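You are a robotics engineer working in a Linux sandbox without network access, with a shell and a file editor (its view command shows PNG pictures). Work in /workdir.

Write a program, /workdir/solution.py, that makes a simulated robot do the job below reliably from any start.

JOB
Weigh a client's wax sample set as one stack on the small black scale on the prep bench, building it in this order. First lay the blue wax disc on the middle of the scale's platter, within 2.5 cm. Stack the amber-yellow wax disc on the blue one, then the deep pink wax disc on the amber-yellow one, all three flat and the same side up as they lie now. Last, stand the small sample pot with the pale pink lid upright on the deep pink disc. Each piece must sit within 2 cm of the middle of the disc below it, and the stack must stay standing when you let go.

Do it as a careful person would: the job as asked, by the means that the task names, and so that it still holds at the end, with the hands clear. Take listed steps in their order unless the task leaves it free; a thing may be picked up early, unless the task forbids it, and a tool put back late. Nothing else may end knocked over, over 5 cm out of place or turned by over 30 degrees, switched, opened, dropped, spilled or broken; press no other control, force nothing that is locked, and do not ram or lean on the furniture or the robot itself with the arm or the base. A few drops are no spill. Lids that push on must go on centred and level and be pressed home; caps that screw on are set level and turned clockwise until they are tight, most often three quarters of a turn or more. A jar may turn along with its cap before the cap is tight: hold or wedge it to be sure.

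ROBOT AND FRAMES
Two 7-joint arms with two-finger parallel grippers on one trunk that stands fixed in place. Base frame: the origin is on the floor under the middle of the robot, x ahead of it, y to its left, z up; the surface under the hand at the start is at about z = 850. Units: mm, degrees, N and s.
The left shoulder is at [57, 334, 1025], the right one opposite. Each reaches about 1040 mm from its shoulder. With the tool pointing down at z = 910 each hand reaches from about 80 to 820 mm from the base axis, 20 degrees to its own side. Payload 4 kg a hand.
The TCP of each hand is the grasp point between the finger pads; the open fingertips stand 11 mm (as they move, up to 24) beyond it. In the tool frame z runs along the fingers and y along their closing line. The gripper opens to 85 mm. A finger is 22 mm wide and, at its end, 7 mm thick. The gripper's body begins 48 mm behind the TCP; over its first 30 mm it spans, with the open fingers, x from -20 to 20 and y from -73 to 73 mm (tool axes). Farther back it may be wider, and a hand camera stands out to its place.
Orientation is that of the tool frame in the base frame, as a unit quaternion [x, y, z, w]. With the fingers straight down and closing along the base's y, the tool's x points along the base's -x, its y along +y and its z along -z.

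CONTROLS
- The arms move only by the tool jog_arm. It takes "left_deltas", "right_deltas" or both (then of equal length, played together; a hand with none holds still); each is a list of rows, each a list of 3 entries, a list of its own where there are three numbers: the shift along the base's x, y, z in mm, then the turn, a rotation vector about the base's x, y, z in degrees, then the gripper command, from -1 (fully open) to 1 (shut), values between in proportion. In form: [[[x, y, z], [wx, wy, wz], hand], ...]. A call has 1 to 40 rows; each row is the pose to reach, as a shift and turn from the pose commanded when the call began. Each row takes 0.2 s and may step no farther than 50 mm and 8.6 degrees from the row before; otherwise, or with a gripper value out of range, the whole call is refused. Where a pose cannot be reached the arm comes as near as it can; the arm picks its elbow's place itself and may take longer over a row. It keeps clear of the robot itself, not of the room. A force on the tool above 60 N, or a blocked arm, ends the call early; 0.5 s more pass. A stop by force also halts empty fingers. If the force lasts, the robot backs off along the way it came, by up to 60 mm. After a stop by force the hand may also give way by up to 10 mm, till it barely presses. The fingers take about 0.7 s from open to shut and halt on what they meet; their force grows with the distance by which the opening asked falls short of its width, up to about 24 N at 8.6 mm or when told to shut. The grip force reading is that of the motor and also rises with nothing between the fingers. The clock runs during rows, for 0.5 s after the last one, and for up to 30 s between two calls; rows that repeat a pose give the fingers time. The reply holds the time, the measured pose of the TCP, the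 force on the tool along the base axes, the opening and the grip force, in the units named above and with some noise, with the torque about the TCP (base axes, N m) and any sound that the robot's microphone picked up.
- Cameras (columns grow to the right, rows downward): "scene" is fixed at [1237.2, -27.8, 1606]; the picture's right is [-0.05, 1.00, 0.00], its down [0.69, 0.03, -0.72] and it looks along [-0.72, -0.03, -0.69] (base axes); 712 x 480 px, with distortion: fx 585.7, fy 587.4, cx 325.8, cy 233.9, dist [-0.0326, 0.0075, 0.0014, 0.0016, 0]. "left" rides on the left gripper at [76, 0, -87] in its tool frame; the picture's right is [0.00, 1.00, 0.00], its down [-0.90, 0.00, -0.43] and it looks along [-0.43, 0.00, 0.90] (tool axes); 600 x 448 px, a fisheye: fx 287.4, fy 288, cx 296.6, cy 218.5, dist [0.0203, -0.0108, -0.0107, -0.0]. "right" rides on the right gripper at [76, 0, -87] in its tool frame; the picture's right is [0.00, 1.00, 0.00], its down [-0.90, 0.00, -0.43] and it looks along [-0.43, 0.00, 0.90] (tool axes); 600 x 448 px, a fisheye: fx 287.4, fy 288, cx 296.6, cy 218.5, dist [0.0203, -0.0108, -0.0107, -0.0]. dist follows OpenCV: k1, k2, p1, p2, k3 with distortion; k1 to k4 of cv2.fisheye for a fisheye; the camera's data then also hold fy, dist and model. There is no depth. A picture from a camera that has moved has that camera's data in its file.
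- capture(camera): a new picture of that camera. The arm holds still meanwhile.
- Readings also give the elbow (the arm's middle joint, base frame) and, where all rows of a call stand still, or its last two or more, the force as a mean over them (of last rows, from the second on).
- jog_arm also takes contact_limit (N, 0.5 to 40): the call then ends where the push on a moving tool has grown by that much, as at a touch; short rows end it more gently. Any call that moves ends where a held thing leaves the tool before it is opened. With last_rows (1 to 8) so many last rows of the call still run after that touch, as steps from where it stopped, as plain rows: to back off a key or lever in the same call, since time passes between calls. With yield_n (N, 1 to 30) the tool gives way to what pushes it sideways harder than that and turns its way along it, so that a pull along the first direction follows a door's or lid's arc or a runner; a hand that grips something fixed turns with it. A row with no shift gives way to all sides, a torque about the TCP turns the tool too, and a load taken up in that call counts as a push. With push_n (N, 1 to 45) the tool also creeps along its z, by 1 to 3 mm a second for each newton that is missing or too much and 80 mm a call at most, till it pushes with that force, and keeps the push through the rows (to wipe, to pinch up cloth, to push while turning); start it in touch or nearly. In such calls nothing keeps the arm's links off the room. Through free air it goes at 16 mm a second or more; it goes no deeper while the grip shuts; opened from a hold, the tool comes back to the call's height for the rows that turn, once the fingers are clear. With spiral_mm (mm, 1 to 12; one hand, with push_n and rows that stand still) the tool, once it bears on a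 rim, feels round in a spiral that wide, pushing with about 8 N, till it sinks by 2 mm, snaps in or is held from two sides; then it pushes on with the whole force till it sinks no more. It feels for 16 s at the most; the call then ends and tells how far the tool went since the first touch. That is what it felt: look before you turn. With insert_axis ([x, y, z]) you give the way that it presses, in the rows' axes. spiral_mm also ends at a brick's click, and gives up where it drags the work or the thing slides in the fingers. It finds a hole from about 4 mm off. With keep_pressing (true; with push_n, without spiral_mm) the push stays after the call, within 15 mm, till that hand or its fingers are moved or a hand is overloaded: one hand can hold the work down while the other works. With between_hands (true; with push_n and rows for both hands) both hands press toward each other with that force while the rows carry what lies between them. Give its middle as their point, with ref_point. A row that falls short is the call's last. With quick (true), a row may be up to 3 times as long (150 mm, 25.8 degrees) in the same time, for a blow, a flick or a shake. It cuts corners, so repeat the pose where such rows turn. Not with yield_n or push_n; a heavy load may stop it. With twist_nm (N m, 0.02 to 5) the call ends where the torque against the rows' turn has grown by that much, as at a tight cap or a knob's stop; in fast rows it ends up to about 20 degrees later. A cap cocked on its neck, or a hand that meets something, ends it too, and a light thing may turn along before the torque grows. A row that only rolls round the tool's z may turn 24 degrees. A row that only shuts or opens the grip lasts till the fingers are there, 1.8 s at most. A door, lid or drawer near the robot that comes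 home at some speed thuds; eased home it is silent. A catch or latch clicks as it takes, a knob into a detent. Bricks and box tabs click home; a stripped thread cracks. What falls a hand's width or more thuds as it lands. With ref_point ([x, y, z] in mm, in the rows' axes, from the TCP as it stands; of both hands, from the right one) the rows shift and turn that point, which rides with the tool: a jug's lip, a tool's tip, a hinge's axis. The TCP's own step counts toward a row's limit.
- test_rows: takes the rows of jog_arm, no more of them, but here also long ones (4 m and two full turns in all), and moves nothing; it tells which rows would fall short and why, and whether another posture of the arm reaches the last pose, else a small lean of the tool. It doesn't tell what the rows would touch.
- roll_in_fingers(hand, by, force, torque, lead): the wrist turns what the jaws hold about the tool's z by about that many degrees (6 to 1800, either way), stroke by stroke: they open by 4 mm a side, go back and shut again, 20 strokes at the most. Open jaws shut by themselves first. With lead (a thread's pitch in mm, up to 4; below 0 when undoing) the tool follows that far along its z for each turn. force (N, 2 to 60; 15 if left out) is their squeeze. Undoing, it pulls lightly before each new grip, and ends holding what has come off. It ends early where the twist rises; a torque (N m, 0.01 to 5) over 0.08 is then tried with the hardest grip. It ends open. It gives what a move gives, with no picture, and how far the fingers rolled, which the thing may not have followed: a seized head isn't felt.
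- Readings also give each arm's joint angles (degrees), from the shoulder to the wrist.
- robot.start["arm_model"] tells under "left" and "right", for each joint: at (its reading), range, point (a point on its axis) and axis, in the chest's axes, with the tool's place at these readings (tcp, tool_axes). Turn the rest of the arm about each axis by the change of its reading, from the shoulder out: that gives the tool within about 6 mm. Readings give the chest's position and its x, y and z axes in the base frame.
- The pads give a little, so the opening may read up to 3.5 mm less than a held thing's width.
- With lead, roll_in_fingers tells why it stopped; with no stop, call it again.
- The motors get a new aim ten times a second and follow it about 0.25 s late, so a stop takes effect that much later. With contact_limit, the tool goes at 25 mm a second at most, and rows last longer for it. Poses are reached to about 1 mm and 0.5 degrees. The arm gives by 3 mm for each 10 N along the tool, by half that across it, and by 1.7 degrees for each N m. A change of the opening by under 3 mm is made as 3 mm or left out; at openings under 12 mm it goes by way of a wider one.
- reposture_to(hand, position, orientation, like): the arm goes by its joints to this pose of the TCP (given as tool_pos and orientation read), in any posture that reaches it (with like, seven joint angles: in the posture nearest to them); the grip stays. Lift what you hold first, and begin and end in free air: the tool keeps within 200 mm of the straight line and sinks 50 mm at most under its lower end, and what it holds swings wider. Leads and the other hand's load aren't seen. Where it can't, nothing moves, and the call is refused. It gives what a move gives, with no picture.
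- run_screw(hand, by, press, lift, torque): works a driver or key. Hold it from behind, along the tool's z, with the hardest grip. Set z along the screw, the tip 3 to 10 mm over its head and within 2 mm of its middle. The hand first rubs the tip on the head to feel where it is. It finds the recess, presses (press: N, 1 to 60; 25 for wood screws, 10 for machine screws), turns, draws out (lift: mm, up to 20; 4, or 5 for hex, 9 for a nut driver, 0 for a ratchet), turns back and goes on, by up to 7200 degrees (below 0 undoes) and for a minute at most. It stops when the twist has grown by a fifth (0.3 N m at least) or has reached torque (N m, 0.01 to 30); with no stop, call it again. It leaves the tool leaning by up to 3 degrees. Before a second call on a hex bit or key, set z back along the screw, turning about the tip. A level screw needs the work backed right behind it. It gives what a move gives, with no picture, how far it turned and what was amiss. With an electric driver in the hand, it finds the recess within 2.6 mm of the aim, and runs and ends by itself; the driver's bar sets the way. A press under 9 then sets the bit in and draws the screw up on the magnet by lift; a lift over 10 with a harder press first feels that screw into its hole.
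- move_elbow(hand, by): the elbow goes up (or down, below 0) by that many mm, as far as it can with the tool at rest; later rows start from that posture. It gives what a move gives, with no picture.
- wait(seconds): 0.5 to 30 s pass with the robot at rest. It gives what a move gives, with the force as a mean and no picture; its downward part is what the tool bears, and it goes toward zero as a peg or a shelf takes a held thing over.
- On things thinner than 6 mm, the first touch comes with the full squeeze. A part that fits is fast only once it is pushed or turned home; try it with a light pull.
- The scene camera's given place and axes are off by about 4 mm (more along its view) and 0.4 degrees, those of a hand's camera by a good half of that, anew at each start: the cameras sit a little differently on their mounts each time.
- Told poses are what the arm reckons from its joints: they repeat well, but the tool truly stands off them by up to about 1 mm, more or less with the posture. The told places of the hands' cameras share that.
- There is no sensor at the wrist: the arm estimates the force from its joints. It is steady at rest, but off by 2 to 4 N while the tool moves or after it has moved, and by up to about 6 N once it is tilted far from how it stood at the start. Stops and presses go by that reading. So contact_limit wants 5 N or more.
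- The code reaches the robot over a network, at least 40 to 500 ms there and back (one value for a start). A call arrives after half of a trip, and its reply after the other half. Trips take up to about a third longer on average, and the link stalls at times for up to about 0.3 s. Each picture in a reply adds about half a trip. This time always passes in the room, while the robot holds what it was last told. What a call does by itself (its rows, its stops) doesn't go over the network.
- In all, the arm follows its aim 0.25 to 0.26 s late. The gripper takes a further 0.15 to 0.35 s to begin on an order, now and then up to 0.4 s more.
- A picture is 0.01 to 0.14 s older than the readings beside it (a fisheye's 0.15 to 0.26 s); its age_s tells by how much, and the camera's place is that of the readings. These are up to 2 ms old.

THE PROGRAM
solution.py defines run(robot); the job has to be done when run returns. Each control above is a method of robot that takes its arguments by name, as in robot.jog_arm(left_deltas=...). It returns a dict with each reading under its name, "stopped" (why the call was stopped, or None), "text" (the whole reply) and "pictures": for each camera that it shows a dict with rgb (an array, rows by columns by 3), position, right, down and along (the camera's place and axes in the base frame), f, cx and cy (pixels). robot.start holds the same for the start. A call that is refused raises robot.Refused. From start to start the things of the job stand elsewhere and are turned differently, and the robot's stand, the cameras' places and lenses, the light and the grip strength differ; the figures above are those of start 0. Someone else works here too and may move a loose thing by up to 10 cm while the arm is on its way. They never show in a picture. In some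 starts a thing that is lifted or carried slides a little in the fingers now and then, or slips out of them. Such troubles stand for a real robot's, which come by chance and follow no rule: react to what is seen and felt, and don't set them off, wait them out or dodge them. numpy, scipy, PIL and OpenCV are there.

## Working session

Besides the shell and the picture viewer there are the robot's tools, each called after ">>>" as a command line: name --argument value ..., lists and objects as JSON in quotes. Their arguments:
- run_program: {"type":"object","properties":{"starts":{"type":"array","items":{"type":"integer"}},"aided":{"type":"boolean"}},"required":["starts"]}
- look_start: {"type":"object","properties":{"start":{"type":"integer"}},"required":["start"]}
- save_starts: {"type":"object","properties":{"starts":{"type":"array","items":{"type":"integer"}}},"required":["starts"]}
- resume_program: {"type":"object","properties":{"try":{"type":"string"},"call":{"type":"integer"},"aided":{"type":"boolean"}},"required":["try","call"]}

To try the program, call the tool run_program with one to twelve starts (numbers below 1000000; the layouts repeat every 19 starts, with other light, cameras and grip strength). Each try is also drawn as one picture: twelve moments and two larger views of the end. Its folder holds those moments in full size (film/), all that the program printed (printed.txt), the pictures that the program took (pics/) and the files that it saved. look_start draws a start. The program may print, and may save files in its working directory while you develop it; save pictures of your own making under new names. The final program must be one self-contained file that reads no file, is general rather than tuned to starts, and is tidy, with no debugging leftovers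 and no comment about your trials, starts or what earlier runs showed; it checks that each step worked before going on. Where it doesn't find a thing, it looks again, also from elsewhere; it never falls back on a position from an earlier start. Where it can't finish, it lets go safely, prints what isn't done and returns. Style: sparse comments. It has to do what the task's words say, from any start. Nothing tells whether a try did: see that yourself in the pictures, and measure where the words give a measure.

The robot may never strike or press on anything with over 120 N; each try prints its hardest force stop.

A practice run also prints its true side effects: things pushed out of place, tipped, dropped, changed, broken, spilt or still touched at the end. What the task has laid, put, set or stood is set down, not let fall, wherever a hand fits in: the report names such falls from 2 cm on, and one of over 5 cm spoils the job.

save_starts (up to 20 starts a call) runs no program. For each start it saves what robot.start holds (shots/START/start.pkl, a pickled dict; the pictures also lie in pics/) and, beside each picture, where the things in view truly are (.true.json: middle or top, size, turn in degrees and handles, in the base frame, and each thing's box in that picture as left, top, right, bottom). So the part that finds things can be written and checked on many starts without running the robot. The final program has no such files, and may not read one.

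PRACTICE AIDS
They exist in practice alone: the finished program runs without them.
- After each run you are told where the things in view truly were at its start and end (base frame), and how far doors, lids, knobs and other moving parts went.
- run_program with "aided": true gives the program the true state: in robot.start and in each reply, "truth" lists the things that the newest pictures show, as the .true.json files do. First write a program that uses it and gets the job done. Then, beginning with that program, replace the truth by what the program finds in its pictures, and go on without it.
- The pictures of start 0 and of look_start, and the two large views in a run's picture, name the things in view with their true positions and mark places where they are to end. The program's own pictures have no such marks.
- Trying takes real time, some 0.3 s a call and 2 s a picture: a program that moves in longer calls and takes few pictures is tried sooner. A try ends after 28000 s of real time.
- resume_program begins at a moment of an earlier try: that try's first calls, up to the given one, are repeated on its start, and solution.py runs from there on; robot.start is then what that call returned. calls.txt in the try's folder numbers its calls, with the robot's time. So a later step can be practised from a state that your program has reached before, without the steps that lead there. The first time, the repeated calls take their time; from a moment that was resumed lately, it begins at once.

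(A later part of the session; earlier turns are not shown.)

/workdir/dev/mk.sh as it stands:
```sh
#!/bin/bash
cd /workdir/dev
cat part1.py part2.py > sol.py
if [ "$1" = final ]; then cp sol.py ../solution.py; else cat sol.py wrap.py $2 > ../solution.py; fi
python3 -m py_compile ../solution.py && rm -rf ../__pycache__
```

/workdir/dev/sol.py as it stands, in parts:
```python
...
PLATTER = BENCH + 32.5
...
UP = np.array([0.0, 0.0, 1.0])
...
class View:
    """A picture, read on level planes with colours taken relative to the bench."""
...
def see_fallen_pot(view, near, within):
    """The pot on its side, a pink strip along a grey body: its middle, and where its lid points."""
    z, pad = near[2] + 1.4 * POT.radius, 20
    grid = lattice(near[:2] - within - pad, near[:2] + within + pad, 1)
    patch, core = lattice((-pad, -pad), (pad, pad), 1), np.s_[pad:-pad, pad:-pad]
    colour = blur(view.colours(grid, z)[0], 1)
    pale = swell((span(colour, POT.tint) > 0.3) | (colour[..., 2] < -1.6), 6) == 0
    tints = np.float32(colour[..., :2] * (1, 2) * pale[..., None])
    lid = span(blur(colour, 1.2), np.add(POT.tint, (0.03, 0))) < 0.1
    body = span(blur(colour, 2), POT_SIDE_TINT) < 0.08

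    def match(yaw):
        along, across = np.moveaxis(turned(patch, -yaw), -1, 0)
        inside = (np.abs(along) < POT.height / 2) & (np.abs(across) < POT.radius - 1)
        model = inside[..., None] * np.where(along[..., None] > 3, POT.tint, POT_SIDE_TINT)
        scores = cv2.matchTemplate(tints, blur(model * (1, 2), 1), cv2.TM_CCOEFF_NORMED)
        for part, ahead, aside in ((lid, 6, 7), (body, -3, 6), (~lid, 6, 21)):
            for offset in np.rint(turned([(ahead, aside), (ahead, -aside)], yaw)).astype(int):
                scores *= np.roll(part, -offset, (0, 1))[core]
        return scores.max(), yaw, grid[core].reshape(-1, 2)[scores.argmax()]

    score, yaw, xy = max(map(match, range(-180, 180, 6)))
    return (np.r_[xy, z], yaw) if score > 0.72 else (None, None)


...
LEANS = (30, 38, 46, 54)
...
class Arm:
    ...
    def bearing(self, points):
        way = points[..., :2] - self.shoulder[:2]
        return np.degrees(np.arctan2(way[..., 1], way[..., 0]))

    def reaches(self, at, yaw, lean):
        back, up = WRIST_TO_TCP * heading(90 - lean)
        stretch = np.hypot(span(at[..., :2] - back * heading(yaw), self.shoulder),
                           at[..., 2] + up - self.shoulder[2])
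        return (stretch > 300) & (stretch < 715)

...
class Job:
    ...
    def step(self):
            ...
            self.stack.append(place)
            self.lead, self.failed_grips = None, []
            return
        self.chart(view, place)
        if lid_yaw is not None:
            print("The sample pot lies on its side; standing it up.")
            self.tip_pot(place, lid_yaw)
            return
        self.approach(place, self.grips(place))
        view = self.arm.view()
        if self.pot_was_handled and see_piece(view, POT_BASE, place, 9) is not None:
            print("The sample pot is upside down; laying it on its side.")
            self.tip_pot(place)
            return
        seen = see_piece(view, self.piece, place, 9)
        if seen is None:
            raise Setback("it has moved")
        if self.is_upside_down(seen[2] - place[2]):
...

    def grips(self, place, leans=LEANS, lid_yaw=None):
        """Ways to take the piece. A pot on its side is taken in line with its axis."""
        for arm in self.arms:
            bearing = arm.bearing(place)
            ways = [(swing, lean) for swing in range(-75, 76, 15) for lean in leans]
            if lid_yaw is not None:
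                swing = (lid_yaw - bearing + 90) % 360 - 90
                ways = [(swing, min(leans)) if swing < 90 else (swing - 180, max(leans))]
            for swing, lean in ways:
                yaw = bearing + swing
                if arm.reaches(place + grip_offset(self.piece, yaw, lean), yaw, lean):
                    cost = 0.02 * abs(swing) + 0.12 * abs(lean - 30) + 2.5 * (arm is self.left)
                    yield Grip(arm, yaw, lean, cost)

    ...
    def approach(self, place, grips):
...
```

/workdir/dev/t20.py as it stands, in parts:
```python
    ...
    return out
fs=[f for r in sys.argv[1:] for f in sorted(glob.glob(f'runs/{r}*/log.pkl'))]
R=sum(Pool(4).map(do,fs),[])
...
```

>>> run_program --starts '[221,222,223,224,225]' --aided true

```text
start 221: the program ran to its end; ended at 466 s after 187 calls; force stops 0; side effects: none; picture: runs/032_start221/film.png
truly, at the start (base frame, mm): azulene wax tablet middle [718.0, 315.0, 858.0], turned 171.0 degrees; bench scale pan top [860.0, -170.0, 883.0], turned -90.0 degrees; honey wax tablet middle [598.0, 242.0, 858.0], turned -97.0 degrees; rose wax tablet middle [518.0, 251.0, 858.0], turned 163.0 degrees; sample pot of cream middle [785.0, 253.0, 859.0], turned -73.0 degrees; bench cloth middle [587.0, -98.0, 853.0], its own corners [[697.0, -191.0, 853.0], [682.0, 6.0, 854.0], [484.0, -8.0, 853.0], [499.0, -205.0, 853.0]], 100% lying open
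truly, at the end (base frame, mm): azulene wax tablet middle [860.0, -170.0, 890.0], turned 136.0 degrees; bench scale pan top [860.0, -170.0, 882.0], turned -90.0 degrees; honey wax tablet middle [861.0, -168.0, 906.0], turned -128.0 degrees; rose wax tablet middle [862.0, -167.0, 922.0], turned 161.0 degrees; sample pot of cream middle [863.0, -166.0, 940.0], turned -87.0 degrees
truly, parts that move: bench scale tare button slides from 0 (shut) to 3 (open) mm: -0 at the start, -0 to -0 on the way, -0 at the end; bench scale platter slides from 0 (shut) to 6 (open) mm: 0.4 at the start, 0.4 to 2.1 on the way, 0.7 at the end; cordless firming wand power switch turns from -7 (shut) to 7 (open) degrees: -7 at the start, -7 to -7 on the way, -7 at the end; prep bench end stack top drawer slides from 0 (shut) to 343 (open) mm: 0 at the start, 0 to 0 on the way, 0 at the end; prep bench second-row stack top drawer slides from 0 (shut) to 343 (open) mm: -0 at the start, -0 to -0 on the way, -0 at the end; prep bench end stack second drawer slides from 0 (shut) to 343 (open) mm: 0 at the start, 0 to 0 on the way, 0 at the end; label printer print button slides from 0 (shut) to 3 (open) mm: -0 at the start, -0 to -0 on the way, -0 at the end; prep bench second-row stack second drawer slides from 0 (shut) to 343 (open) mm: 0 at the start, 0 to 0 on the way, 0 at the end
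Trying the blue disc again: staged.
The blue disc is upside down; turning it over.
The blue disc is in place, 2 mm off the middle.
The amber disc is in place, 2 mm off the middle.
Trying the deep pink disc again: staged.
The deep pink disc is upside down; turning it over.
The deep pink disc is in place, 2 mm off the middle.
Trying the sample pot again: staged.
The sample pot lies on its side; standing it up.
The sample pot is in place, 1 mm off the middle.
The stack is complete.

start 222: the program ran to its end; ended at 479 s after 237 calls; force stops 0; side effects: none; picture: runs/032_start222/film.png
truly, at the start (base frame, mm): azulene wax tablet middle [589.0, 55.0, 858.0], turned -19.0 degrees; bench scale pan top [810.0, -220.0, 883.0], turned -90.0 degrees; honey wax tablet middle [552.0, 340.0, 858.0], turned 83.0 degrees; rose wax tablet middle [663.0, 45.0, 858.0], turned 45.0 degrees; sample pot of cream middle [509.0, 154.0, 859.0], turned -178.0 degrees; bench cloth middle [537.0, -148.0, 853.0], its own corners [[647.0, -241.0, 853.0], [632.0, -44.0, 854.0], [434.0, -58.0, 853.0], [449.0, -255.0, 853.0]], 100% lying open; open tub of contact gel middle [760.0, 290.0, 875.0], turned -90.0 degrees; gel spatula middle [740.0, 80.0, 855.0], turned 94.0 degrees; bench scale tare button middle [724.0, -266.0, 875.0], slid to -0.0 (shut 0.0, open 3.0); prep bench second-row stack top drawer middle [617.0, 372.0, 698.0], slid to -0.0 (shut 0.0, open 343.0); clay brush middle [815.0, 70.0, 856.0], turned 87.0 degrees; bench scale middle [793.0, -220.0, 861.0], turned -90.0 degrees; bench scale platter middle [812.0, -220.0, 881.0], slid to 0.4 (shut 0.0, open 6.0)
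truly, at the end (base frame, mm): azulene wax tablet middle [810.0, -221.0, 890.0], turned -71.0 degrees; bench scale pan top [810.0, -220.0, 882.0], turned -90.0 degrees; honey wax tablet middle [811.0, -220.0, 906.0], turned 46.0 degrees; rose wax tablet middle [813.0, -218.0, 922.0], turned -114.0 degrees; sample pot of cream middle [812.0, -218.0, 940.0], turned -161.0 degrees; bench cloth middle [537.0, -148.0, 853.0], its own corners [[647.0, -241.0, 853.0], [632.0, -44.0, 854.0], [434.0, -58.0, 853.0], [449.0, -255.0, 853.0]], 100% lying open
truly, parts that move: bench scale tare button slides from 0 (shut) to 3 (open) mm: -0 at the start, -0 to -0 on the way, -0 at the end; prep bench second-row stack top drawer slides from 0 (shut) to 343 (open) mm: -0 at the start, -0 to -0 on the way, -0 at the end; bench scale platter slides from 0 (shut) to 6 (open) mm: 0.4 at the start, 0.4 to 2.3 on the way, 0.7 at the end; cordless firming wand power switch turns from -7 (shut) to 7 (open) degrees: -7 at the start, -7 to -7 on the way, -7 at the end; label printer print button slides from 0 (shut) to 3 (open) mm: -0 at the start, -0 to -0 on the way, -0 at the end; prep bench end stack top drawer slides from 0 (shut) to 343 (open) mm: 0 at the start, 0 to 0 on the way, 0 at the end; prep bench end stack second drawer slides from 0 (shut) to 343 (open) mm: 0 at the start, 0 to 0 on the way, 0 at the end; prep bench second-row stack second drawer slides from 0 (shut) to 343 (open) mm: 0 at the start, 0 to 0 on the way, 0 at the end
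Trying the blue disc again: it has moved.
Trying the blue disc again: staged.
The blue disc is upside down; turning it over.
Trying the blue disc again: it slipped out of the fingers.
The blue disc is upside down; turning it over.
Trying the blue disc again: it slipped out of the fingers.
The blue disc is upside down; turning it over.
Trying the blue disc again: it slipped out of the fingers.
The blue disc is in place, 2 mm off the middle.
Trying the amber disc again: it slipped out of the fingers.
The amber disc is in place, 2 mm off the middle.
Trying the deep pink disc again: staged.
The deep pink disc is upside down; turning it over.
Trying the deep pink disc again: it slipped out of the fingers.
The deep pink disc is upside down; turning it over.
The deep pink disc is in place, 1 mm off the middle.
Trying the sample pot again: staged.
The sample pot lies on its side; standing it up.
The sample pot is in place, 1 mm off the middle.
The stack is complete.

start 223: the program ran to its end; ended at 578 s after 246 calls; force stops 0; side effects: none; picture: runs/032_start223/film.png
truly, at the start (base frame, mm): azulene wax tablet middle [474.0, 112.0, 858.0], turned 96.0 degrees; bench scale pan top [810.0, -170.0, 883.0], turned -90.0 degrees; honey wax tablet middle [571.0, 331.0, 858.0], turned -5.0 degrees; rose wax tablet middle [503.0, 332.0, 858.0], turned 162.0 degrees; sample pot of cream middle [744.0, -60.0, 859.0], turned -63.0 degrees; bench cloth middle [537.0, -98.0, 853.0], its own corners [[647.0, -191.0, 853.0], [632.0, 6.0, 854.0], [434.0, -8.0, 853.0], [449.0, -205.0, 853.0]], 100% lying open; bench scale tare button middle [724.0, -216.0, 875.0], slid to -0.0 (shut 0.0, open 3.0); bench scale middle [793.0, -170.0, 861.0], turned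 -90.0 degrees; bench scale platter middle [812.0, -170.0, 881.0], slid to 0.4 (shut 0.0, open 6.0); prep bench end stack top drawer middle [617.0, -39.0, 698.0], slid to 0.0 (shut 0.0, open 343.0); gel spatula middle [740.0, 130.0, 855.0], turned 94.0 degrees
truly, at the end (base frame, mm): azulene wax tablet middle [808.0, -170.0, 890.0], turned 68.0 degrees; bench scale pan top [810.0, -170.0, 882.0], turned -90.0 degrees; honey wax tablet middle [809.0, -168.0, 906.0], turned -47.0 degrees; rose wax tablet middle [811.0, -166.0, 922.0], turned 113.0 degrees; sample pot of cream middle [811.0, -166.0, 940.0], turned -118.0 degrees
truly, parts that move: bench scale tare button slides from 0 (shut) to 3 (open) mm: -0 at the start, -0 to -0 on the way, -0 at the end; bench scale platter slides from 0 (shut) to 6 (open) mm: 0.4 at the start, 0.4 to 1.9 on the way, 0.7 at the end; prep bench end stack top drawer slides from 0 (shut) to 343 (open) mm: 0 at the start, 0 to 0 on the way, 0 at the end; cordless firming wand power switch turns from -7 (shut) to 7 (open) degrees: -7 at the start, -7 to -7 on the way, -7 at the end; label printer print button slides from 0 (shut) to 3 (open) mm: -0 at the start, -0 to -0 on the way, -0 at the end; prep bench second-row stack top drawer slides from 0 (shut) to 343 (open) mm: -0 at the start, -0 to -0 on the way, -0 at the end; prep bench end stack second drawer slides from 0 (shut) to 343 (open) mm: 0 at the start, 0 to 0 on the way, 0 at the end; prep bench second-row stack second drawer slides from 0 (shut) to 343 (open) mm: 0 at the start, 0 to 0 on the way, 0 at the end
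Trying the blue disc again: it has moved.
The blue disc is in place, 2 mm off the middle.
Trying the amber disc again: staged.
The amber disc is upside down; turning it over.
Trying the amber disc again: it slipped out of the fingers.
The amber disc is upside down; turning it over.
The amber disc is in place, 3 mm off the middle.
Trying the deep pink disc again: staged.
The deep pink disc is upside down; turning it over.
Trying the deep pink disc again: it slipped out of the fingers.
Trying the deep pink disc again: it slipped out of the fingers.
Trying the deep pink disc again: it slipped out of the fingers.
The deep pink disc is in place, 1 mm off the middle.
Trying the sample pot again: it slipped out of the fingers.
The sample pot lies on its side; standing it up.
Trying the sample pot again: it slipped out of the fingers.
The sample pot is in place, 1 mm off the middle.
The stack is complete.

start 224: the program ran to its end; ended at 417 s after 203 calls; force stops 0; side effects: none; picture: runs/032_start224/film.png
truly, at the start (base frame, mm): azulene wax tablet middle [713.0, 254.0, 858.0], turned 90.0 degrees; bench scale pan top [810.0, -170.0, 883.0], turned -90.0 degrees; honey wax tablet middle [453.0, 47.0, 858.0], turned -89.0 degrees; rose wax tablet middle [534.0, 236.0, 858.0], turned -78.0 degrees; sample pot of cream middle [679.0, -10.0, 859.0], turned 68.0 degrees; bench cloth middle [537.0, -98.0, 853.0], its own corners [[647.0, -191.0, 853.0], [632.0, 6.0, 854.0], [434.0, -8.0, 853.0], [449.0, -205.0, 853.0]], 100% lying open; open tub of contact gel middle [760.0, 340.0, 875.0], turned -90.0 degrees; bench scale tare button middle [724.0, -216.0, 875.0], slid to -0.0 (shut 0.0, open 3.0); gel spatula middle [740.0, 130.0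, 855.0], turned 94.0 degrees; prep bench second-row stack top drawer middle [617.0, 422.0, 698.0], slid to -0.0 (shut 0.0, open 343.0); clay brush middle [815.0, 120.0, 856.0], turned 87.0 degrees; bench scale middle [793.0, -170.0, 861.0], turned -90.0 degrees; bench scale platter middle [812.0, -170.0, 881.0], slid to 0.4 (shut 0.0, open 6.0)
truly, at the end (base frame, mm): azulene wax tablet middle [809.0, -168.0, 890.0], turned 102.0 degrees; bench scale pan top [810.0, -170.0, 882.0], turned -90.0 degrees; honey wax tablet middle [811.0, -167.0, 906.0], turned -69.0 degrees; rose wax tablet middle [813.0, -165.0, 922.0], turned -110.0 degrees; sample pot of cream middle [814.0, -164.0, 940.0], turned 94.0 degrees
truly, parts that move: bench scale tare button slides from 0 (shut) to 3 (open) mm: -0 at the start, -0 to -0 on the way, -0 at the end; prep bench second-row stack top drawer slides from 0 (shut) to 343 (open) mm: -0 at the start, -0 to -0 on the way, -0 at the end; bench scale platter slides from 0 (shut) to 6 (open) mm: 0.4 at the start, 0.4 to 2 on the way, 0.7 at the end; cordless firming wand power switch turns from -7 (shut) to 7 (open) degrees: -7 at the start, -7 to -7 on the way, -7 at the end; label printer print button slides from 0 (shut) to 3 (open) mm: -0 at the start, -0 to -0 on the way, -0 at the end; prep bench end stack top drawer slides from 0 (shut) to 343 (open) mm: 0 at the start, 0 to 0 on the way, 0 at the end; prep bench end stack second drawer slides from 0 (shut) to 343 (open) mm: 0 at the start, 0 to 0 on the way, 0 at the end; prep bench second-row stack second drawer slides from 0 (shut) to 343 (open) mm: 0 at the start, 0 to 0 on the way, 0 at the end
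Trying the blue disc again: staged.
The blue disc is upside down; turning it over.
The blue disc is in place, 3 mm off the middle.
Trying the amber disc again: staged.
The amber disc is upside down; turning it over.
The amber disc is in place, 3 mm off the middle.
The deep pink disc is in place, 1 mm off the middle.
Trying the sample pot again: staged.
The sample pot is upside down; laying it on its side.
The sample pot lies on its side; standing it up.
The sample pot is in place, 2 mm off the middle.
The stack is complete.

start 225: the program ran to its end; ended at 437 s after 200 calls; force stops 0; side effects: none; picture: runs/032_start225/film.png
truly, at the start (base frame, mm): azulene wax tablet middle [521.0, 143.0, 858.0], turned 134.0 degrees; bench scale pan top [810.0, -170.0, 883.0], turned -90.0 degrees; honey wax tablet middle [658.0, 227.0, 858.0], turned 122.0 degrees; rose wax tablet middle [608.0, 410.0, 858.0], turned -124.0 degrees; sample pot of cream middle [853.0, -36.0, 859.0], turned 171.0 degrees; bench cloth middle [537.0, -98.0, 853.0], its own corners [[647.0, -191.0, 853.0], [632.0, 6.0, 854.0], [434.0, -8.0, 853.0], [449.0, -205.0, 853.0]], 100% lying open; open tub of contact gel middle [760.0, 340.0, 875.0], turned -90.0 degrees; bench scale tare button middle [724.0, -216.0, 875.0], slid to -0.0 (shut 0.0, open 3.0); gel spatula middle [740.0, 130.0, 855.0], turned 94.0 degrees; bench scale middle [793.0, -170.0, 861.0], turned -90.0 degrees; clay brush middle [815.0, 120.0, 856.0], turned 87.0 degrees; bench scale platter middle [812.0, -170.0, 881.0], slid to 0.4 (shut 0.0, open 6.0); prep bench end stack top drawer middle [617.0, -39.0, 698.0], slid to 0.0 (shut 0.0, open 343.0); prep bench second-row stack top drawer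 middle [617.0, 422.0, 698.0], slid to -0.0 (shut 0.0, open 343.0)
truly, at the end (base frame, mm): azulene wax tablet middle [809.0, -168.0, 890.0], turned 137.0 degrees; bench scale pan top [810.0, -170.0, 882.0], turned -90.0 degrees; honey wax tablet middle [810.0, -168.0, 906.0], turned 99.0 degrees; rose wax tablet middle [812.0, -166.0, 922.0], turned -179.0 degrees; sample pot of cream middle [812.0, -166.0, 940.0], turned -147.0 degrees
truly, parts that move: bench scale tare button slides from 0 (shut) to 3 (open) mm: -0 at the start, -0 to -0 on the way, -0 at the end; bench scale platter slides from 0 (shut) to 6 (open) mm: 0.4 at the start, 0.4 to 2 on the way, 0.7 at the end; prep bench end stack top drawer slides from 0 (shut) to 343 (open) mm: 0 at the start, 0 to 0 on the way, 0 at the end; prep bench second-row stack top drawer slides from 0 (shut) to 343 (open) mm: -0 at the start, -0 to -0 on the way, -0 at the end; cordless firming wand power switch turns from -7 (shut) to 7 (open) degrees: -7 at the start, -7 to -7 on the way, -7 at the end; label printer print button slides from 0 (shut) to 3 (open) mm: -0 at the start, -0 to -0 on the way, -0 at the end; prep bench end stack second drawer slides from 0 (shut) to 343 (open) mm: 0 at the start, 0 to 0 on the way, 0 at the end; prep bench second-row stack second drawer slides from 0 (shut) to 343 (open) mm: 0 at the start, 0 to 0 on the way, 0 at the end
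Trying the blue disc again: staged.
The blue disc is upside down; turning it over.
The blue disc is in place, 1 mm off the middle.
Trying the amber disc again: staged.
The amber disc is upside down; turning it over.
The amber disc is in place, 2 mm off the middle.
Trying the deep pink disc again: it has moved.
The deep pink disc is in place, 1 mm off the middle.
Trying the sample pot again: staged.
The sample pot lies on its side; standing it up.
The sample pot is in place, 0 mm off the middle.
The stack is complete.
```

```bash
cd /workdir && grep -n "stopped\|short" runs/025_start202/trace.txt | grep -v set_down | cut -c1-260; n=$(grep -n "stopped\|short" runs/025_start202/trace.txt | grep -v set_down | tail -1 | cut -d: -f1); sed -n "$((n-3)),$((n+8))p" runs/025_start202/trace.txt | cut -c1-170; echo; grep -h "put_on_stack " runs/0{25,29,31,32}_start{202,208,221}/trace.txt 2>/dev/null | cut -c1-140 | head -12
```

```text
61:119.3 r put_on_stack>carry 6 [810.3, -119.8, 928.2] 34.5 0.1 [-1.0, -2.5, 0.0] [5, 53, -25, 56, 27, 45, -14] stopped in row 6 (right hand): the held thing left the tool; the commanded pose is now the 
75:137.9 r put_on_stack 7 [854.4, -169.7, 952.1] 35.6 0.2 [-0.2, -2.2, 2.2] [2, 58, -28, 42, 26, 54, -5] stopped in row 7 (right hand): the held thing left the tool; the commanded pose is now the 
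133.4 r pick>close_on>squeeze>set_jaws 2 [816.9, -116.9, 908.5] 39.6 19.0 [0.6, -1.9, 1.3] [19, 57, -9, 47, 32, 54, -50]  
135.4 r put_on_stack>carry 6 [810.7, -120.4, 925.1] 39.6 18.0 [-0.5, -1.5, -0.6] [5, 54, -26, 56, 28, 45, -14]  
   PIC 24 right put_on_stack>check_hold azul[859.0, -169.0, 890.0]t0 hone[859.0, -169.0, 906.0]t0 rose[815.0, -119.0, 907.0]t0 samp[785.0, 253.0, 859.0]t0
137.9 r put_on_stack 7 [854.4, -169.7, 952.1] 35.6 0.2 [-0.2, -2.2, 2.2] [2, 58, -28, 42, 26, 54, -5] stopped in row 7 (right hand): the held thing left the tool; the com
139.2 r put_on_stack>confirm>squeeze>set_jaws 2 [854.4, -169.7, 952.1] 32.8 5.9 [-0.3, -2.2, 2.2] [2, 58, -28, 42, 26, 54, -5]  
141.6 r let_go>set_down 40 [854.8, -169.6, 950.7] 32.8 5.4 [-0.6, -2.8, 5.0] [2, 58, -28, 43, 26, 54, -5] stopped in row 9 (right hand): the force on the tool changed by 
142.8 r let_go>set_down>confirm>squeeze>set_jaws 2 [854.7, -169.7, 950.7] 32.0 18.7 [-0.2, -3.0, 4.9] [2, 58, -28, 43, 26, 53, -5]  
145.3 r let_go>set_down 40 [854.9, -169.7, 950.4] 32.0 18.7 [-0.9, -2.5, 5.3] [2, 58, -28, 43, 26, 53, -5] stopped in row 9 (right hand): the force on the tool changed by
146.1 r let_go>set_down 1 [854.3, -169.6, 950.8] 32.0 18.5 [-0.3, -2.6, 4.0] [2, 58, -27, 43, 26, 53, -5]  
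147.5 r let_go>set_down>release>set_jaws 2 [854.2, -169.5, 949.4] 54.9 0.0 [-0.7, -2.3, 1.5] [2, 58, -28, 42, 26, 54, -5]  
149.6 r let_go>set_down>release>withdraw 7 [796.7, -186.4, 1054.1] 54.9 0.1 [-0.7, -1.6, 0.9] [-1, 45, -29, 50, 23, 59, -5]  
150.9 r locate_piece>look>hover>travel 1 [796.3, -181.8, 1046.3] 84.8 0.1 [-0.9, -2.7, 1.2] [1, 45, -26, 51, 24, 58, -11]  

49.4 r put_on_stack 6 [851.4, -171.1, 919.8] 39.6 39.0 [-1.8, -3.1, 0.9] [6, 50, -8, 73, 1, 12, 7]  
85.5 r put_on_stack 6 [855.4, -169.2, 934.2] 40.0 38.6 [-1.7, -2.2, 0.9] [5, 57, -15, 45, 13, 50, 0]  
137.9 r put_on_stack 7 [854.4, -169.7, 952.1] 35.6 0.2 [-0.2, -2.2, 2.2] [2, 58, -28, 42, 26, 54, -5] stopped in row 7 (right hand): the hel
185.9 r put_on_stack 8 [847.5, -171.1, 965.2] 30.8 38.8 [-0.3, -3.6, 1.7] [-3, 48, -25, 70, 36, 20, -19]  
48.4 r put_on_stack 6 [856.5, -220.0, 918.3] 40.3 37.7 [-1.2, 0.4, 0.9] [2, 56, -14, 48, 12, 47, 0]  
85.8 r put_on_stack 6 [856.8, -220.1, 934.7] 40.3 37.8 [-0.4, 0.4, 1.8] [0, 56, -20, 47, 18, 49, -3]  
129.8 r put_on_stack 7 [853.0, -220.2, 951.6] 40.0 21.6 [0.1, -0.2, 0.8] [-10, 51, -33, 72, 51, 22, -31]  
168.1 r put_on_stack 8 [854.6, -219.4, 967.9] 30.3 37.8 [-0.9, -0.3, 0.8] [-7, 59, -46, 43, 44, 58, -12]  
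142.7 r put_on_stack 6 [855.7, -171.1, 919.8] 40.0 36.9 [0.1, 1.0, 2.2] [2, 59, -25, 46, 25, 49, -6]  
184.1 r put_on_stack 6 [858.0, -169.3, 935.2] 40.3 36.5 [1.0, 2.0, 2.4] [0, 60, -34, 43, 34, 53, -8]  
330.8 r put_on_stack 7 [860.0, -167.8, 952.4] 40.0 15.4 [-1.0, 0.0, 1.3] [2, 59, -28, 40, 26, 55, -5]  
450.0 r put_on_stack 8 [859.4, -167.1, 970.1] 30.7 36.7 [-0.7, 0.7, 2.4] [8, 56, -9, 38, 6, 56, 4]  
```

```bash
cd /workdir/dev && python3 - <<'E'
s=open('part2.py').read()
def rep(a,b):
    global s
    assert s.count(a)==1,(s.count(a),a)
    s=s.replace(a,b)
rep('''        self.approach(place, self.grips(place))
''','''        self.approach(place, self.grips(place, self.stacking_leans()))
''')
rep('''    def grips(self, place''','''    def stacking_leans(self):
        above = self.goal + 40 * UP
        return [lean for lean in LEANS if self.right.reaches(above, self.right.bearing(above), lean)]

    def grips(self, place''')
open('part2.py','w').write(s)
E
./mk.sh dev; cd ..; python3 - <<'E'
import glob,re,collections
c=collections.Counter(); n=0
for f in sorted(glob.glob('runs/0*/trace.txt')):
    if f[5:8] not in ('015','018','025','029','030','031','032'): continue
    n+=1
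    for l in open(f):
        if 'held thing left' in l and 'put_on_stack' in l:
            p=eval(re.search(r'\[[^\]]*\]',l).group()); op=float(l.split(']')[1].split()[0])
            c['platter' if p[2]>918 and p[1]<-90 and p[0]>740 else 'bench']+=1
print(n,c)
E
cat > dev/t21.py <<'E'
import pickle,sys,numpy as np,glob,re
from multiprocessing import Pool
src=open('dev/sol.py').read().replace("return (np.r_[xy, z], yaw) if score > 0.72 else (None, None)","return score, xy, yaw")
exec(src)
def do(f):
    L=pickle.load(open(f,'rb')); e=L[-1]
    T={t['name'][:4]:t for t in e['truth']}
    if 'samp' not in T or T['samp']['centre'][2]<930: return None
    e=[e for e in L if 'look' in e['tag'] and any(t['name'][:4]=='rose' and t['centre'][2]>915 for t in e['truth'])][0]
    c=np.r_[T['azul']['centre'][:2],PLATTER]
    s,xy,yaw=see_fallen_pot(View(e['pic']),c,70)
    return round(float(s),2),(xy-c[:2]).round().tolist()
R=[r for r in Pool(4).map(do,[f for r in ('018','025','031') for f in sorted(glob.glob(f'runs/{r}*/log.pkl'))]) if r]
print(len(R),sorted(R,reverse=True)[:12])
E
python3 dev/t21.py
```

```text
52 Counter({'bench': 43, 'platter': 3})
28 [(0.67, [-66.0, -43.0]), (0.66, [-65.0, -44.0]), (0.66, [-68.0, -46.0]), (0.65, [-61.0, -48.0]), (0.64, [-60.0, -43.0]), (0.63, [-63.0, -43.0]), (0.63, [-64.0, -29.0]), (0.63, [-64.0, -45.0]), (0.62, [-61.0, -46.0]), (0.62, [-62.0, -42.0]), (0.62, [-64.0, -44.0]), (0.61, [-61.0, -42.0])]
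```

```bash
cd /workdir; cat dev/mk.sh; wc dev/part1.py dev/part2.py; cat dev/part1.py
```

```text
#!/bin/bash
cd /workdir/dev
cat part1.py part2.py > sol.py
if [ "$1" = final ]; then cp sol.py ../solution.py; else cat sol.py wrap.py $2 > ../solution.py; fi
python3 -m py_compile ../solution.py && rm -rf ../__pycache__
  350  2016 14962 dev/part1.py
  639  2879 26500 dev/part2.py
  989  4895 41462 total
"""Build the stack of three wax discs and the sample pot on the bench scale.

The right hand does the stacking. It leans forward to reach the scale, which
also lets its camera look straight down. The left hand brings pieces nearer
that the right cannot take.
"""
from collections import namedtuple
from contextlib import suppress

import cv2
import numpy as np
from scipy import ndimage
from scipy.spatial.transform import Rotation

BENCH = 850.0
PLATTER = BENCH + 32.5
PANEL = BENCH + 23.0
AREA = (np.array([330.0, -480.0]), np.array([1030.0, 680.0]))
CELL = 2.0
UP = np.array([0.0, 0.0, 1.0])

# rim: height of the outline seen from above; tint: log(R/G), log(B/G) less the bench's;
# bears: the hardest grip, in N, that leaves no dent.
Piece = namedtuple("Piece", "name radius height rim tint spread bears")
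DISCS = (
    Piece("blue disc", 20.5, 16.0, 4.0, (-0.57, 0.42), 0.24, np.inf),
    Piece("amber disc", 20.5, 16.0, 4.0, (0.28, -0.93), 0.40, np.inf),
    Piece("deep pink disc", 20.5, 16.0, 4.0, (0.57, 0.21), 0.22, 22.0),
)
POT = Piece("sample pot", 15.5, 19.0, 17.0, (0.18, 0.08), 0.11, np.inf)
PIECES = DISCS + (POT,)
POT_BASE = POT._replace(radius=14.8, tint=(0.03, 0.07), spread=0.06)
POT_SIDE_TINT = (0.0, 0.07)
CLOTH_TINT = (-0.36, 0.31)


class Setback(Exception):
    """A step went wrong and can be tried again."""


class Stuck(Exception):
    """The job cannot go on."""


def heading(yaw):
    a = np.radians(yaw)
    return np.stack([np.cos(a), np.sin(a)], axis=-1)


def turned(points, yaw):
    return points @ np.array([heading(yaw), heading(yaw + 90)])


def lattice(lo, hi, step):
    axes = [np.arange(a, b + 1e-6, d) for a, b, d in zip(lo, hi, np.broadcast_to(step, 2))]
    return np.dstack(np.meshgrid(*axes, indexing="ij"))


GRID = lattice(*AREA, CELL)


def span(a, b):
    return np.linalg.norm(np.asarray(a)[..., :2] - np.asarray(b)[..., :2], axis=-1)


def blur(image, sigma):
    return cv2.GaussianBlur(image.astype(np.float32), (0, 0), sigma)


def round_mask(radius):
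    reach = int(radius)
    return np.uint8(span(lattice((-reach, -reach), (reach, reach), 1), (0, 0)) <= radius)


def swell(image, distance):
    return cv2.dilate(np.float32(image), round_mask(distance / CELL))


def drop_specks(mask, area):
    labels, _ = ndimage.label(mask)
    return mask & (np.bincount(labels.ravel()) >= area)[labels]


def lookup(image, points):
    index = np.rint((points[..., :2] - AREA[0]) / CELL).astype(int)
    index = np.clip(index, 0, np.array(image.shape[:2]) - 1)
    return image[index[..., 0], index[..., 1]]


# ---------------------------------------------------------------- seeing


def log_colour(rgb):
    level = np.log(rgb + 8.0)
    red, green, blue = np.moveaxis(level, -1, 0)
    return np.stack([red - green, blue - green, level.mean(axis=-1)], axis=-1)


def likeness(colour, tint, spread):
    return np.exp(-((colour[..., :2] - tint) ** 2).sum(axis=-1) / spread**2)


def roughness(colour):
    light = blur(colour[..., 2], 0.5)
    return blur(np.abs(light - blur(light, 1.5)), 1.5)


class View:
    """A picture, read on level planes with colours taken relative to the bench."""

    def __init__(self, picture):
        self.picture = picture
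        self.eye = np.asarray(picture["position"], float)
        self.rgb = np.asarray(picture["rgb"], np.float32)
        rgb, seen = self.pixels(GRID, BENCH)
        seen &= (rgb.max(axis=-1) < 253) & (span(GRID, self.eye) < 1.3 * (self.eye[2] - BENCH))
        if seen.sum() < 500:
            raise Stuck("a camera does not show the bench")
        colour = log_colour(rgb)
        bare = seen & (colour[..., 2] >= np.percentile(colour[seen, 2], 55))
        for reach in (0.3, 0.15, 0.08):
            self.bench = np.median(colour[bare], axis=0)
            off = span(colour, self.bench)
            bare &= off <= max(reach, off[bare].min())
        self.grain = max(np.percentile(roughness(colour)[bare], 60), 0.015)

    def project(self, points):
        pic = self.picture
        x, y, z = ((points - self.eye) @ pic[axis] for axis in ("right", "down", "along"))
        k = list(pic.get("dist", ())) + [0.0] * 5
        if pic.get("model") == "fisheye":
            r = np.hypot(x, y) + 1e-9
            a = np.arctan2(r, z)
            gain = a * (1 + k[0] * a**2 + k[1] * a**4 + k[2] * a**6 + k[3] * a**8) / r
            u, v, seen = x * gain, y * gain, a < 1.03
        else:
            x, y = x / np.maximum(z, 1), y / np.maximum(z, 1)
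            q = np.minimum(x * x + y * y, 2.0)
            gain = 1 + k[0] * q + k[1] * q**2 + k[4] * q**3
            u = x * gain + 2 * k[2] * x * y + k[3] * (q + 2 * x * x)
            v = y * gain + 2 * k[3] * x * y + k[2] * (q + 2 * y * y)
            seen = (z > 1) & (q < 2.0)
        u, v = pic["cx"] + pic["f"] * u, pic["cy"] + pic.get("fy", pic["f"]) * v
        rows, columns = self.rgb.shape[:2]
        return u, v, seen & (u >= 0) & (u <= columns - 1) & (v >= 0) & (v <= rows - 1)

    def pixels(self, grid, z, image=None):
        u, v, seen = self.project(np.dstack([grid, np.full(grid.shape[:2], z)]))
        values = cv2.remap(self.rgb if image is None else image, np.float32(u), np.float32(v),
                           cv2.INTER_LINEAR, borderMode=cv2.BORDER_REPLICATE)
        return values, seen

    def colours(self, grid, z):
        rgb, seen = self.pixels(grid, z)
        return (log_colour(rgb) - self.bench) * seen[..., None], seen

    def shifted(self, xy, z, to_z):
        """Where the line of sight through a point on one plane meets another."""
        return self.eye[:2] + (xy - self.eye[:2]) * (self.eye[2] - to_z) / (self.eye[2] - z)

    def dropped(self, point, to_z):
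        return np.r_[self.shifted(point[:2], point[2], to_z), to_z]


def find_blobs(view, piece, lo, hi, foot=BENCH):
    """Round patches of the piece's colour and size, as (score, xy), best first."""
    grid = lattice(lo, hi, CELL)
    colour, _ = view.colours(grid, foot + 0.5 * (piece.rim + piece.height))
    lit = np.clip((colour[..., 2] + 1.5) / 0.4, 0, 1)
    match = blur(likeness(blur(colour, 0.7), piece.tint, piece.spread) * lit, 1.2)
    # Reflections can tint the bench like a pale piece, but they leave it speckled.
    plain = 1.0
    if span(piece.tint, (0, 0)) < 0.3:
        plain = 1 / (1 + (roughness(colour) / (0.6 * view.grain)) ** 4)

    def ring(image, size):
        offsets = np.rint(heading(np.arange(0, 360, 30)) * size * piece.radius / CELL)
        return np.sort([ndimage.shift(image, o, order=0) for o in offsets], axis=0)

    inside = ring(match, 0.6)[:8].mean(axis=0) * plain
    score = blur(inside - ring(match * plain, 1.55)[-4:].mean(axis=0), 1.0)
    peaks = (score == ndimage.maximum_filter(score, 15)) & (score > 0.15)
    return sorted(zip(score[peaks], grid[peaks]), key=lambda blob: -blob[0])


def fit_circle(points, tolerance):
    """Circle through most of the points: centre, radius and the share that lies on it."""
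    n = len(points)
    terms, squares = np.c_[2 * points, np.ones(n)], (points**2).sum(axis=1)

    def through(chosen):
        x, y, c = np.linalg.lstsq(terms[chosen], squares[chosen], rcond=None)[0]
        radius = np.sqrt(max(c + x * x + y * y, 0))
        return np.array([x, y]), radius, np.abs(span(points, (x, y)) - radius) < tolerance

    trios = [(i + np.arange(3) * gap) % n for i in range(n) for gap in (n // 3, n // 5)]
    centre, radius, on = max(map(through, trios), key=lambda fit: fit[2].sum())
    for _ in range(2):
        if on.sum() >= 3:
            centre, radius, on = through(on)
    return centre, radius, on.mean()


def fit_piece(view, piece, xy, foot):
    """Middle of the piece's underside, from its outline in a close view; None if not there."""
    z, radius = foot + piece.rim, piece.radius
    rays = heading(np.arange(0, 360, 7.5))
    for _ in range(3):
        radii = np.arange(0.2 * radius, 1.5 * radius, 0.25)
        grid = xy + rays[:, None] * radii[None, :, None]
        rgb, _ = view.pixels(grid, z)
        colour, _ = view.colours(grid, z)
        # Glare clips the red first, and then the true tint is redder than it reads.
        clipped = (rgb[..., 0] > 245) & (rgb[..., 1] < 240)
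        colour[clipped, 0] = np.maximum(colour[clipped, 0], max(piece.tint[0], POT.tint[0]))
        own = np.median(colour[:, radii < 0.7 * radius].reshape(-1, 3), axis=0)
        if likeness(own, piece.tint, piece.spread) < 0.2 or own[2] < -1.4:
            return None
        fading = -ndimage.gaussian_filter1d(likeness(colour, own[:2], piece.spread), 3, 1, 1)
        rough = radii[np.argmax(fading * (radii > 0.6 * radius), axis=1)]
        change = np.linalg.norm(ndimage.gaussian_filter1d(rgb, 2, 1, 1), axis=-1)
        edge = radii[np.argmax(change * (np.abs(radii - rough[:, None]) < 1.3), axis=1)]
        shift, radius, share = fit_circle(rays * edge[:, None], 0.7)
        xy = xy + shift
        if not 0.7 < radius / piece.radius < 1.5:
            return None
    if share < 0.45:
        return None
    depth = view.eye[2] - z
    radius += 0.45 * depth / view.picture["f"]  # blur eats into the outline
    rim_z = view.eye[2] - depth * piece.radius / radius
    return view.dropped(np.r_[xy, z], rim_z) - piece.rim * UP


def see_piece(view, piece, near, within):
    """The piece as a hand camera sees it within a distance of an expected place."""
    reach = within + 2 * piece.radius
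    blobs = find_blobs(view, piece, near[:2] - reach, near[:2] + reach, near[2])
    for xy in [xy for _, xy in blobs[:3]] + [near[:2]]:
        place = fit_piece(view, piece, xy, near[2])
        if place is not None and span(place, near) < within and place[2] > BENCH - 15:
            return place
    return None


def see_fallen_pot(view, near, within):
    """The pot on its side, a pink strip along a grey body: its middle, and where its lid points."""
    z, pad = near[2] + 1.4 * POT.radius, 20
    grid = lattice(near[:2] - within - pad, near[:2] + within + pad, 1)
    patch, core = lattice((-pad, -pad), (pad, pad), 1), np.s_[pad:-pad, pad:-pad]
    colour = blur(view.colours(grid, z)[0], 1)
    pale = swell((span(colour, POT.tint) > 0.3) | (colour[..., 2] < -1.6), 6) == 0
    tints = np.float32(colour[..., :2] * (1, 2) * pale[..., None])
    lid = span(blur(colour, 1.2), np.add(POT.tint, (0.03, 0))) < 0.1
    body = span(blur(colour, 2), POT_SIDE_TINT) < 0.08

    def match(yaw):
        along, across = np.moveaxis(turned(patch, -yaw), -1, 0)
        inside = (np.abs(along) < POT.height / 2) & (np.abs(across) < POT.radius - 1)
        model = inside[..., None] * np.where(along[..., None] > 3, POT.tint, POT_SIDE_TINT)
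        scores = cv2.matchTemplate(tints, blur(model * (1, 2), 1), cv2.TM_CCOEFF_NORMED)
        for part, ahead, aside in ((lid, 6, 7), (body, -3, 6), (~lid, 6, 21)):
            for offset in np.rint(turned([(ahead, aside), (ahead, -aside)], yaw)).astype(int):
                scores *= np.roll(part, -offset, (0, 1))[core]
        return scores.max(), yaw, grid[core].reshape(-1, 2)[scores.argmax()]

    score, yaw, xy = max(map(match, range(-180, 180, 6)))
    return (np.r_[xy, z], yaw) if score > 0.72 else (None, None)


def find_clutter(view):
    """Masks of the things on the bench, of its bare top, and of what is blue."""
    colour = log_colour(view.rgb) - view.bench
    soft = blur(colour, 1.8)
    lit = soft[..., 2] > -0.6
    coloured = span(soft, (0, 0)) > np.where(lit, 0.26, 0.42)
    # The bench is speckled, so what is smooth lies on it.
    contrast = cv2.morphologyEx(blur(colour[..., 2], 0.8), cv2.MORPH_GRADIENT, round_mask(2.5))
    pale = lit & ~coloured
    usual = blur(np.minimum(contrast, 0.35) * pale, 25) / (blur(pale, 25) + 1e-3)
    smooth = pale & (contrast < 0.33 * usual) & (soft[..., 1] < 2 * soft[..., 0] + 0.19)
    blue = span(soft, CLOTH_TINT) < 0.24
    masks, seen = view.pixels(GRID, BENCH + 4, np.float32(np.dstack([lit, coloured, smooth, blue])))
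    lit, coloured, smooth, blue = np.moveaxis(masks > 0.5, -1, 0) & seen
    things = drop_specks(coloured, 20) | (swell(drop_specks(smooth, 10), 4) > 0)
    return things, ~drop_specks(things | ~lit, 60), blue


def wide_parts(mask, radius):
    return swell(ndimage.distance_transform_edt(mask) * CELL > radius, radius + 2) > 0


class Scale(namedtuple("Scale", "middle yaw")):
    """Its own axes start at the platter's middle; the first points away from the display."""

    DIGITS = np.array([-85.0, 18.0])
    BUTTON = np.array([-86.0, -46.0])

    def own(self, points):
        return turned(np.asarray(points)[..., :2] - self.middle, -self.yaw)

    def off_platter(self, points):
        return np.abs(self.own(points)).max(axis=-1) - 64

    def off_body(self, points):
        return (np.abs(self.own(points) + (17, 0)) - (87, 70)).max(axis=-1)


def scale_face():
    """Points on and round the front panel, with their log brightness against the bench."""
    points = lattice((-114, -78), (-69, 78), 3.0).reshape(-1, 2)
    from_digits = np.abs(points - Scale.DIGITS)
    light = np.where((points[:, 0] > -102) & (np.abs(points[:, 1]) < 67), -1.15, -0.15)
    light[(from_digits < (10, 34)).all(axis=1)] = -2.2
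    light[span(points, Scale.BUTTON) < 9.5] = 0.0
    keep = ~(from_digits < (10, 22)).all(axis=1)
    return points[keep], light[keep]


def find_scale(view):
    """Match the scale's panel and plain platter round each patch of glowing cyan digits."""
    colour, _ = view.colours(GRID, PANEL)
    light = blur(colour[..., 2], 0.6)
    cyan = np.clip(-colour[..., 0] - 0.25 - 2 * np.clip(colour[..., 1] - 0.2, 0, 9), 0, 0.5)
    glow = blur(cyan * np.clip(light - ndimage.minimum_filter(light, 9) - 0.5, 0, 1), 4)
    grain = roughness(view.colours(GRID, PLATTER)[0])
    plain = np.clip(1 - grain / 0.03, 0, 1)
    face, shades = scale_face()
    shades = (shades - shades.mean()) / shades.std()
    platter = lattice((-48, -48), (48, 48), 12.0).reshape(-1, 2)

    def best(digits, yaws, reach, step):
        fits = []
        for yaw in yaws:
            middles = digits - turned(Scale.DIGITS, yaw)
            middles = lattice(middles - reach, middles + reach, step).reshape(-1, 1, 2)
            got = lookup(light, middles + turned(face, yaw))
            score = (got * shades).mean(axis=1) / (got.std(axis=1) + 0.05)
            score += 0.4 * lookup(plain, middles + turned(platter, yaw)).mean(axis=1)
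            fits.append((score.max(), Scale(middles[score.argmax(), 0], yaw)))
        return max(fits, key=lambda fit: fit[0])

    peaks = (glow == ndimage.maximum_filter(glow, 25)) & (glow > 0.02)
    seeds = GRID[peaks][np.argsort(-glow[peaks])[:5]]
    if not len(seeds):
        return None
    _, scale = max((best(seed, range(-180, 180, 6), 12, 4) for seed in seeds), key=lambda fit: fit[0])
    digits = scale.middle + turned(Scale.DIGITS, scale.yaw)
    score, scale = best(digits, scale.yaw + np.arange(-6, 6.1, 0.75), 5, 1)
    return scale if score > 0.75 else None
```

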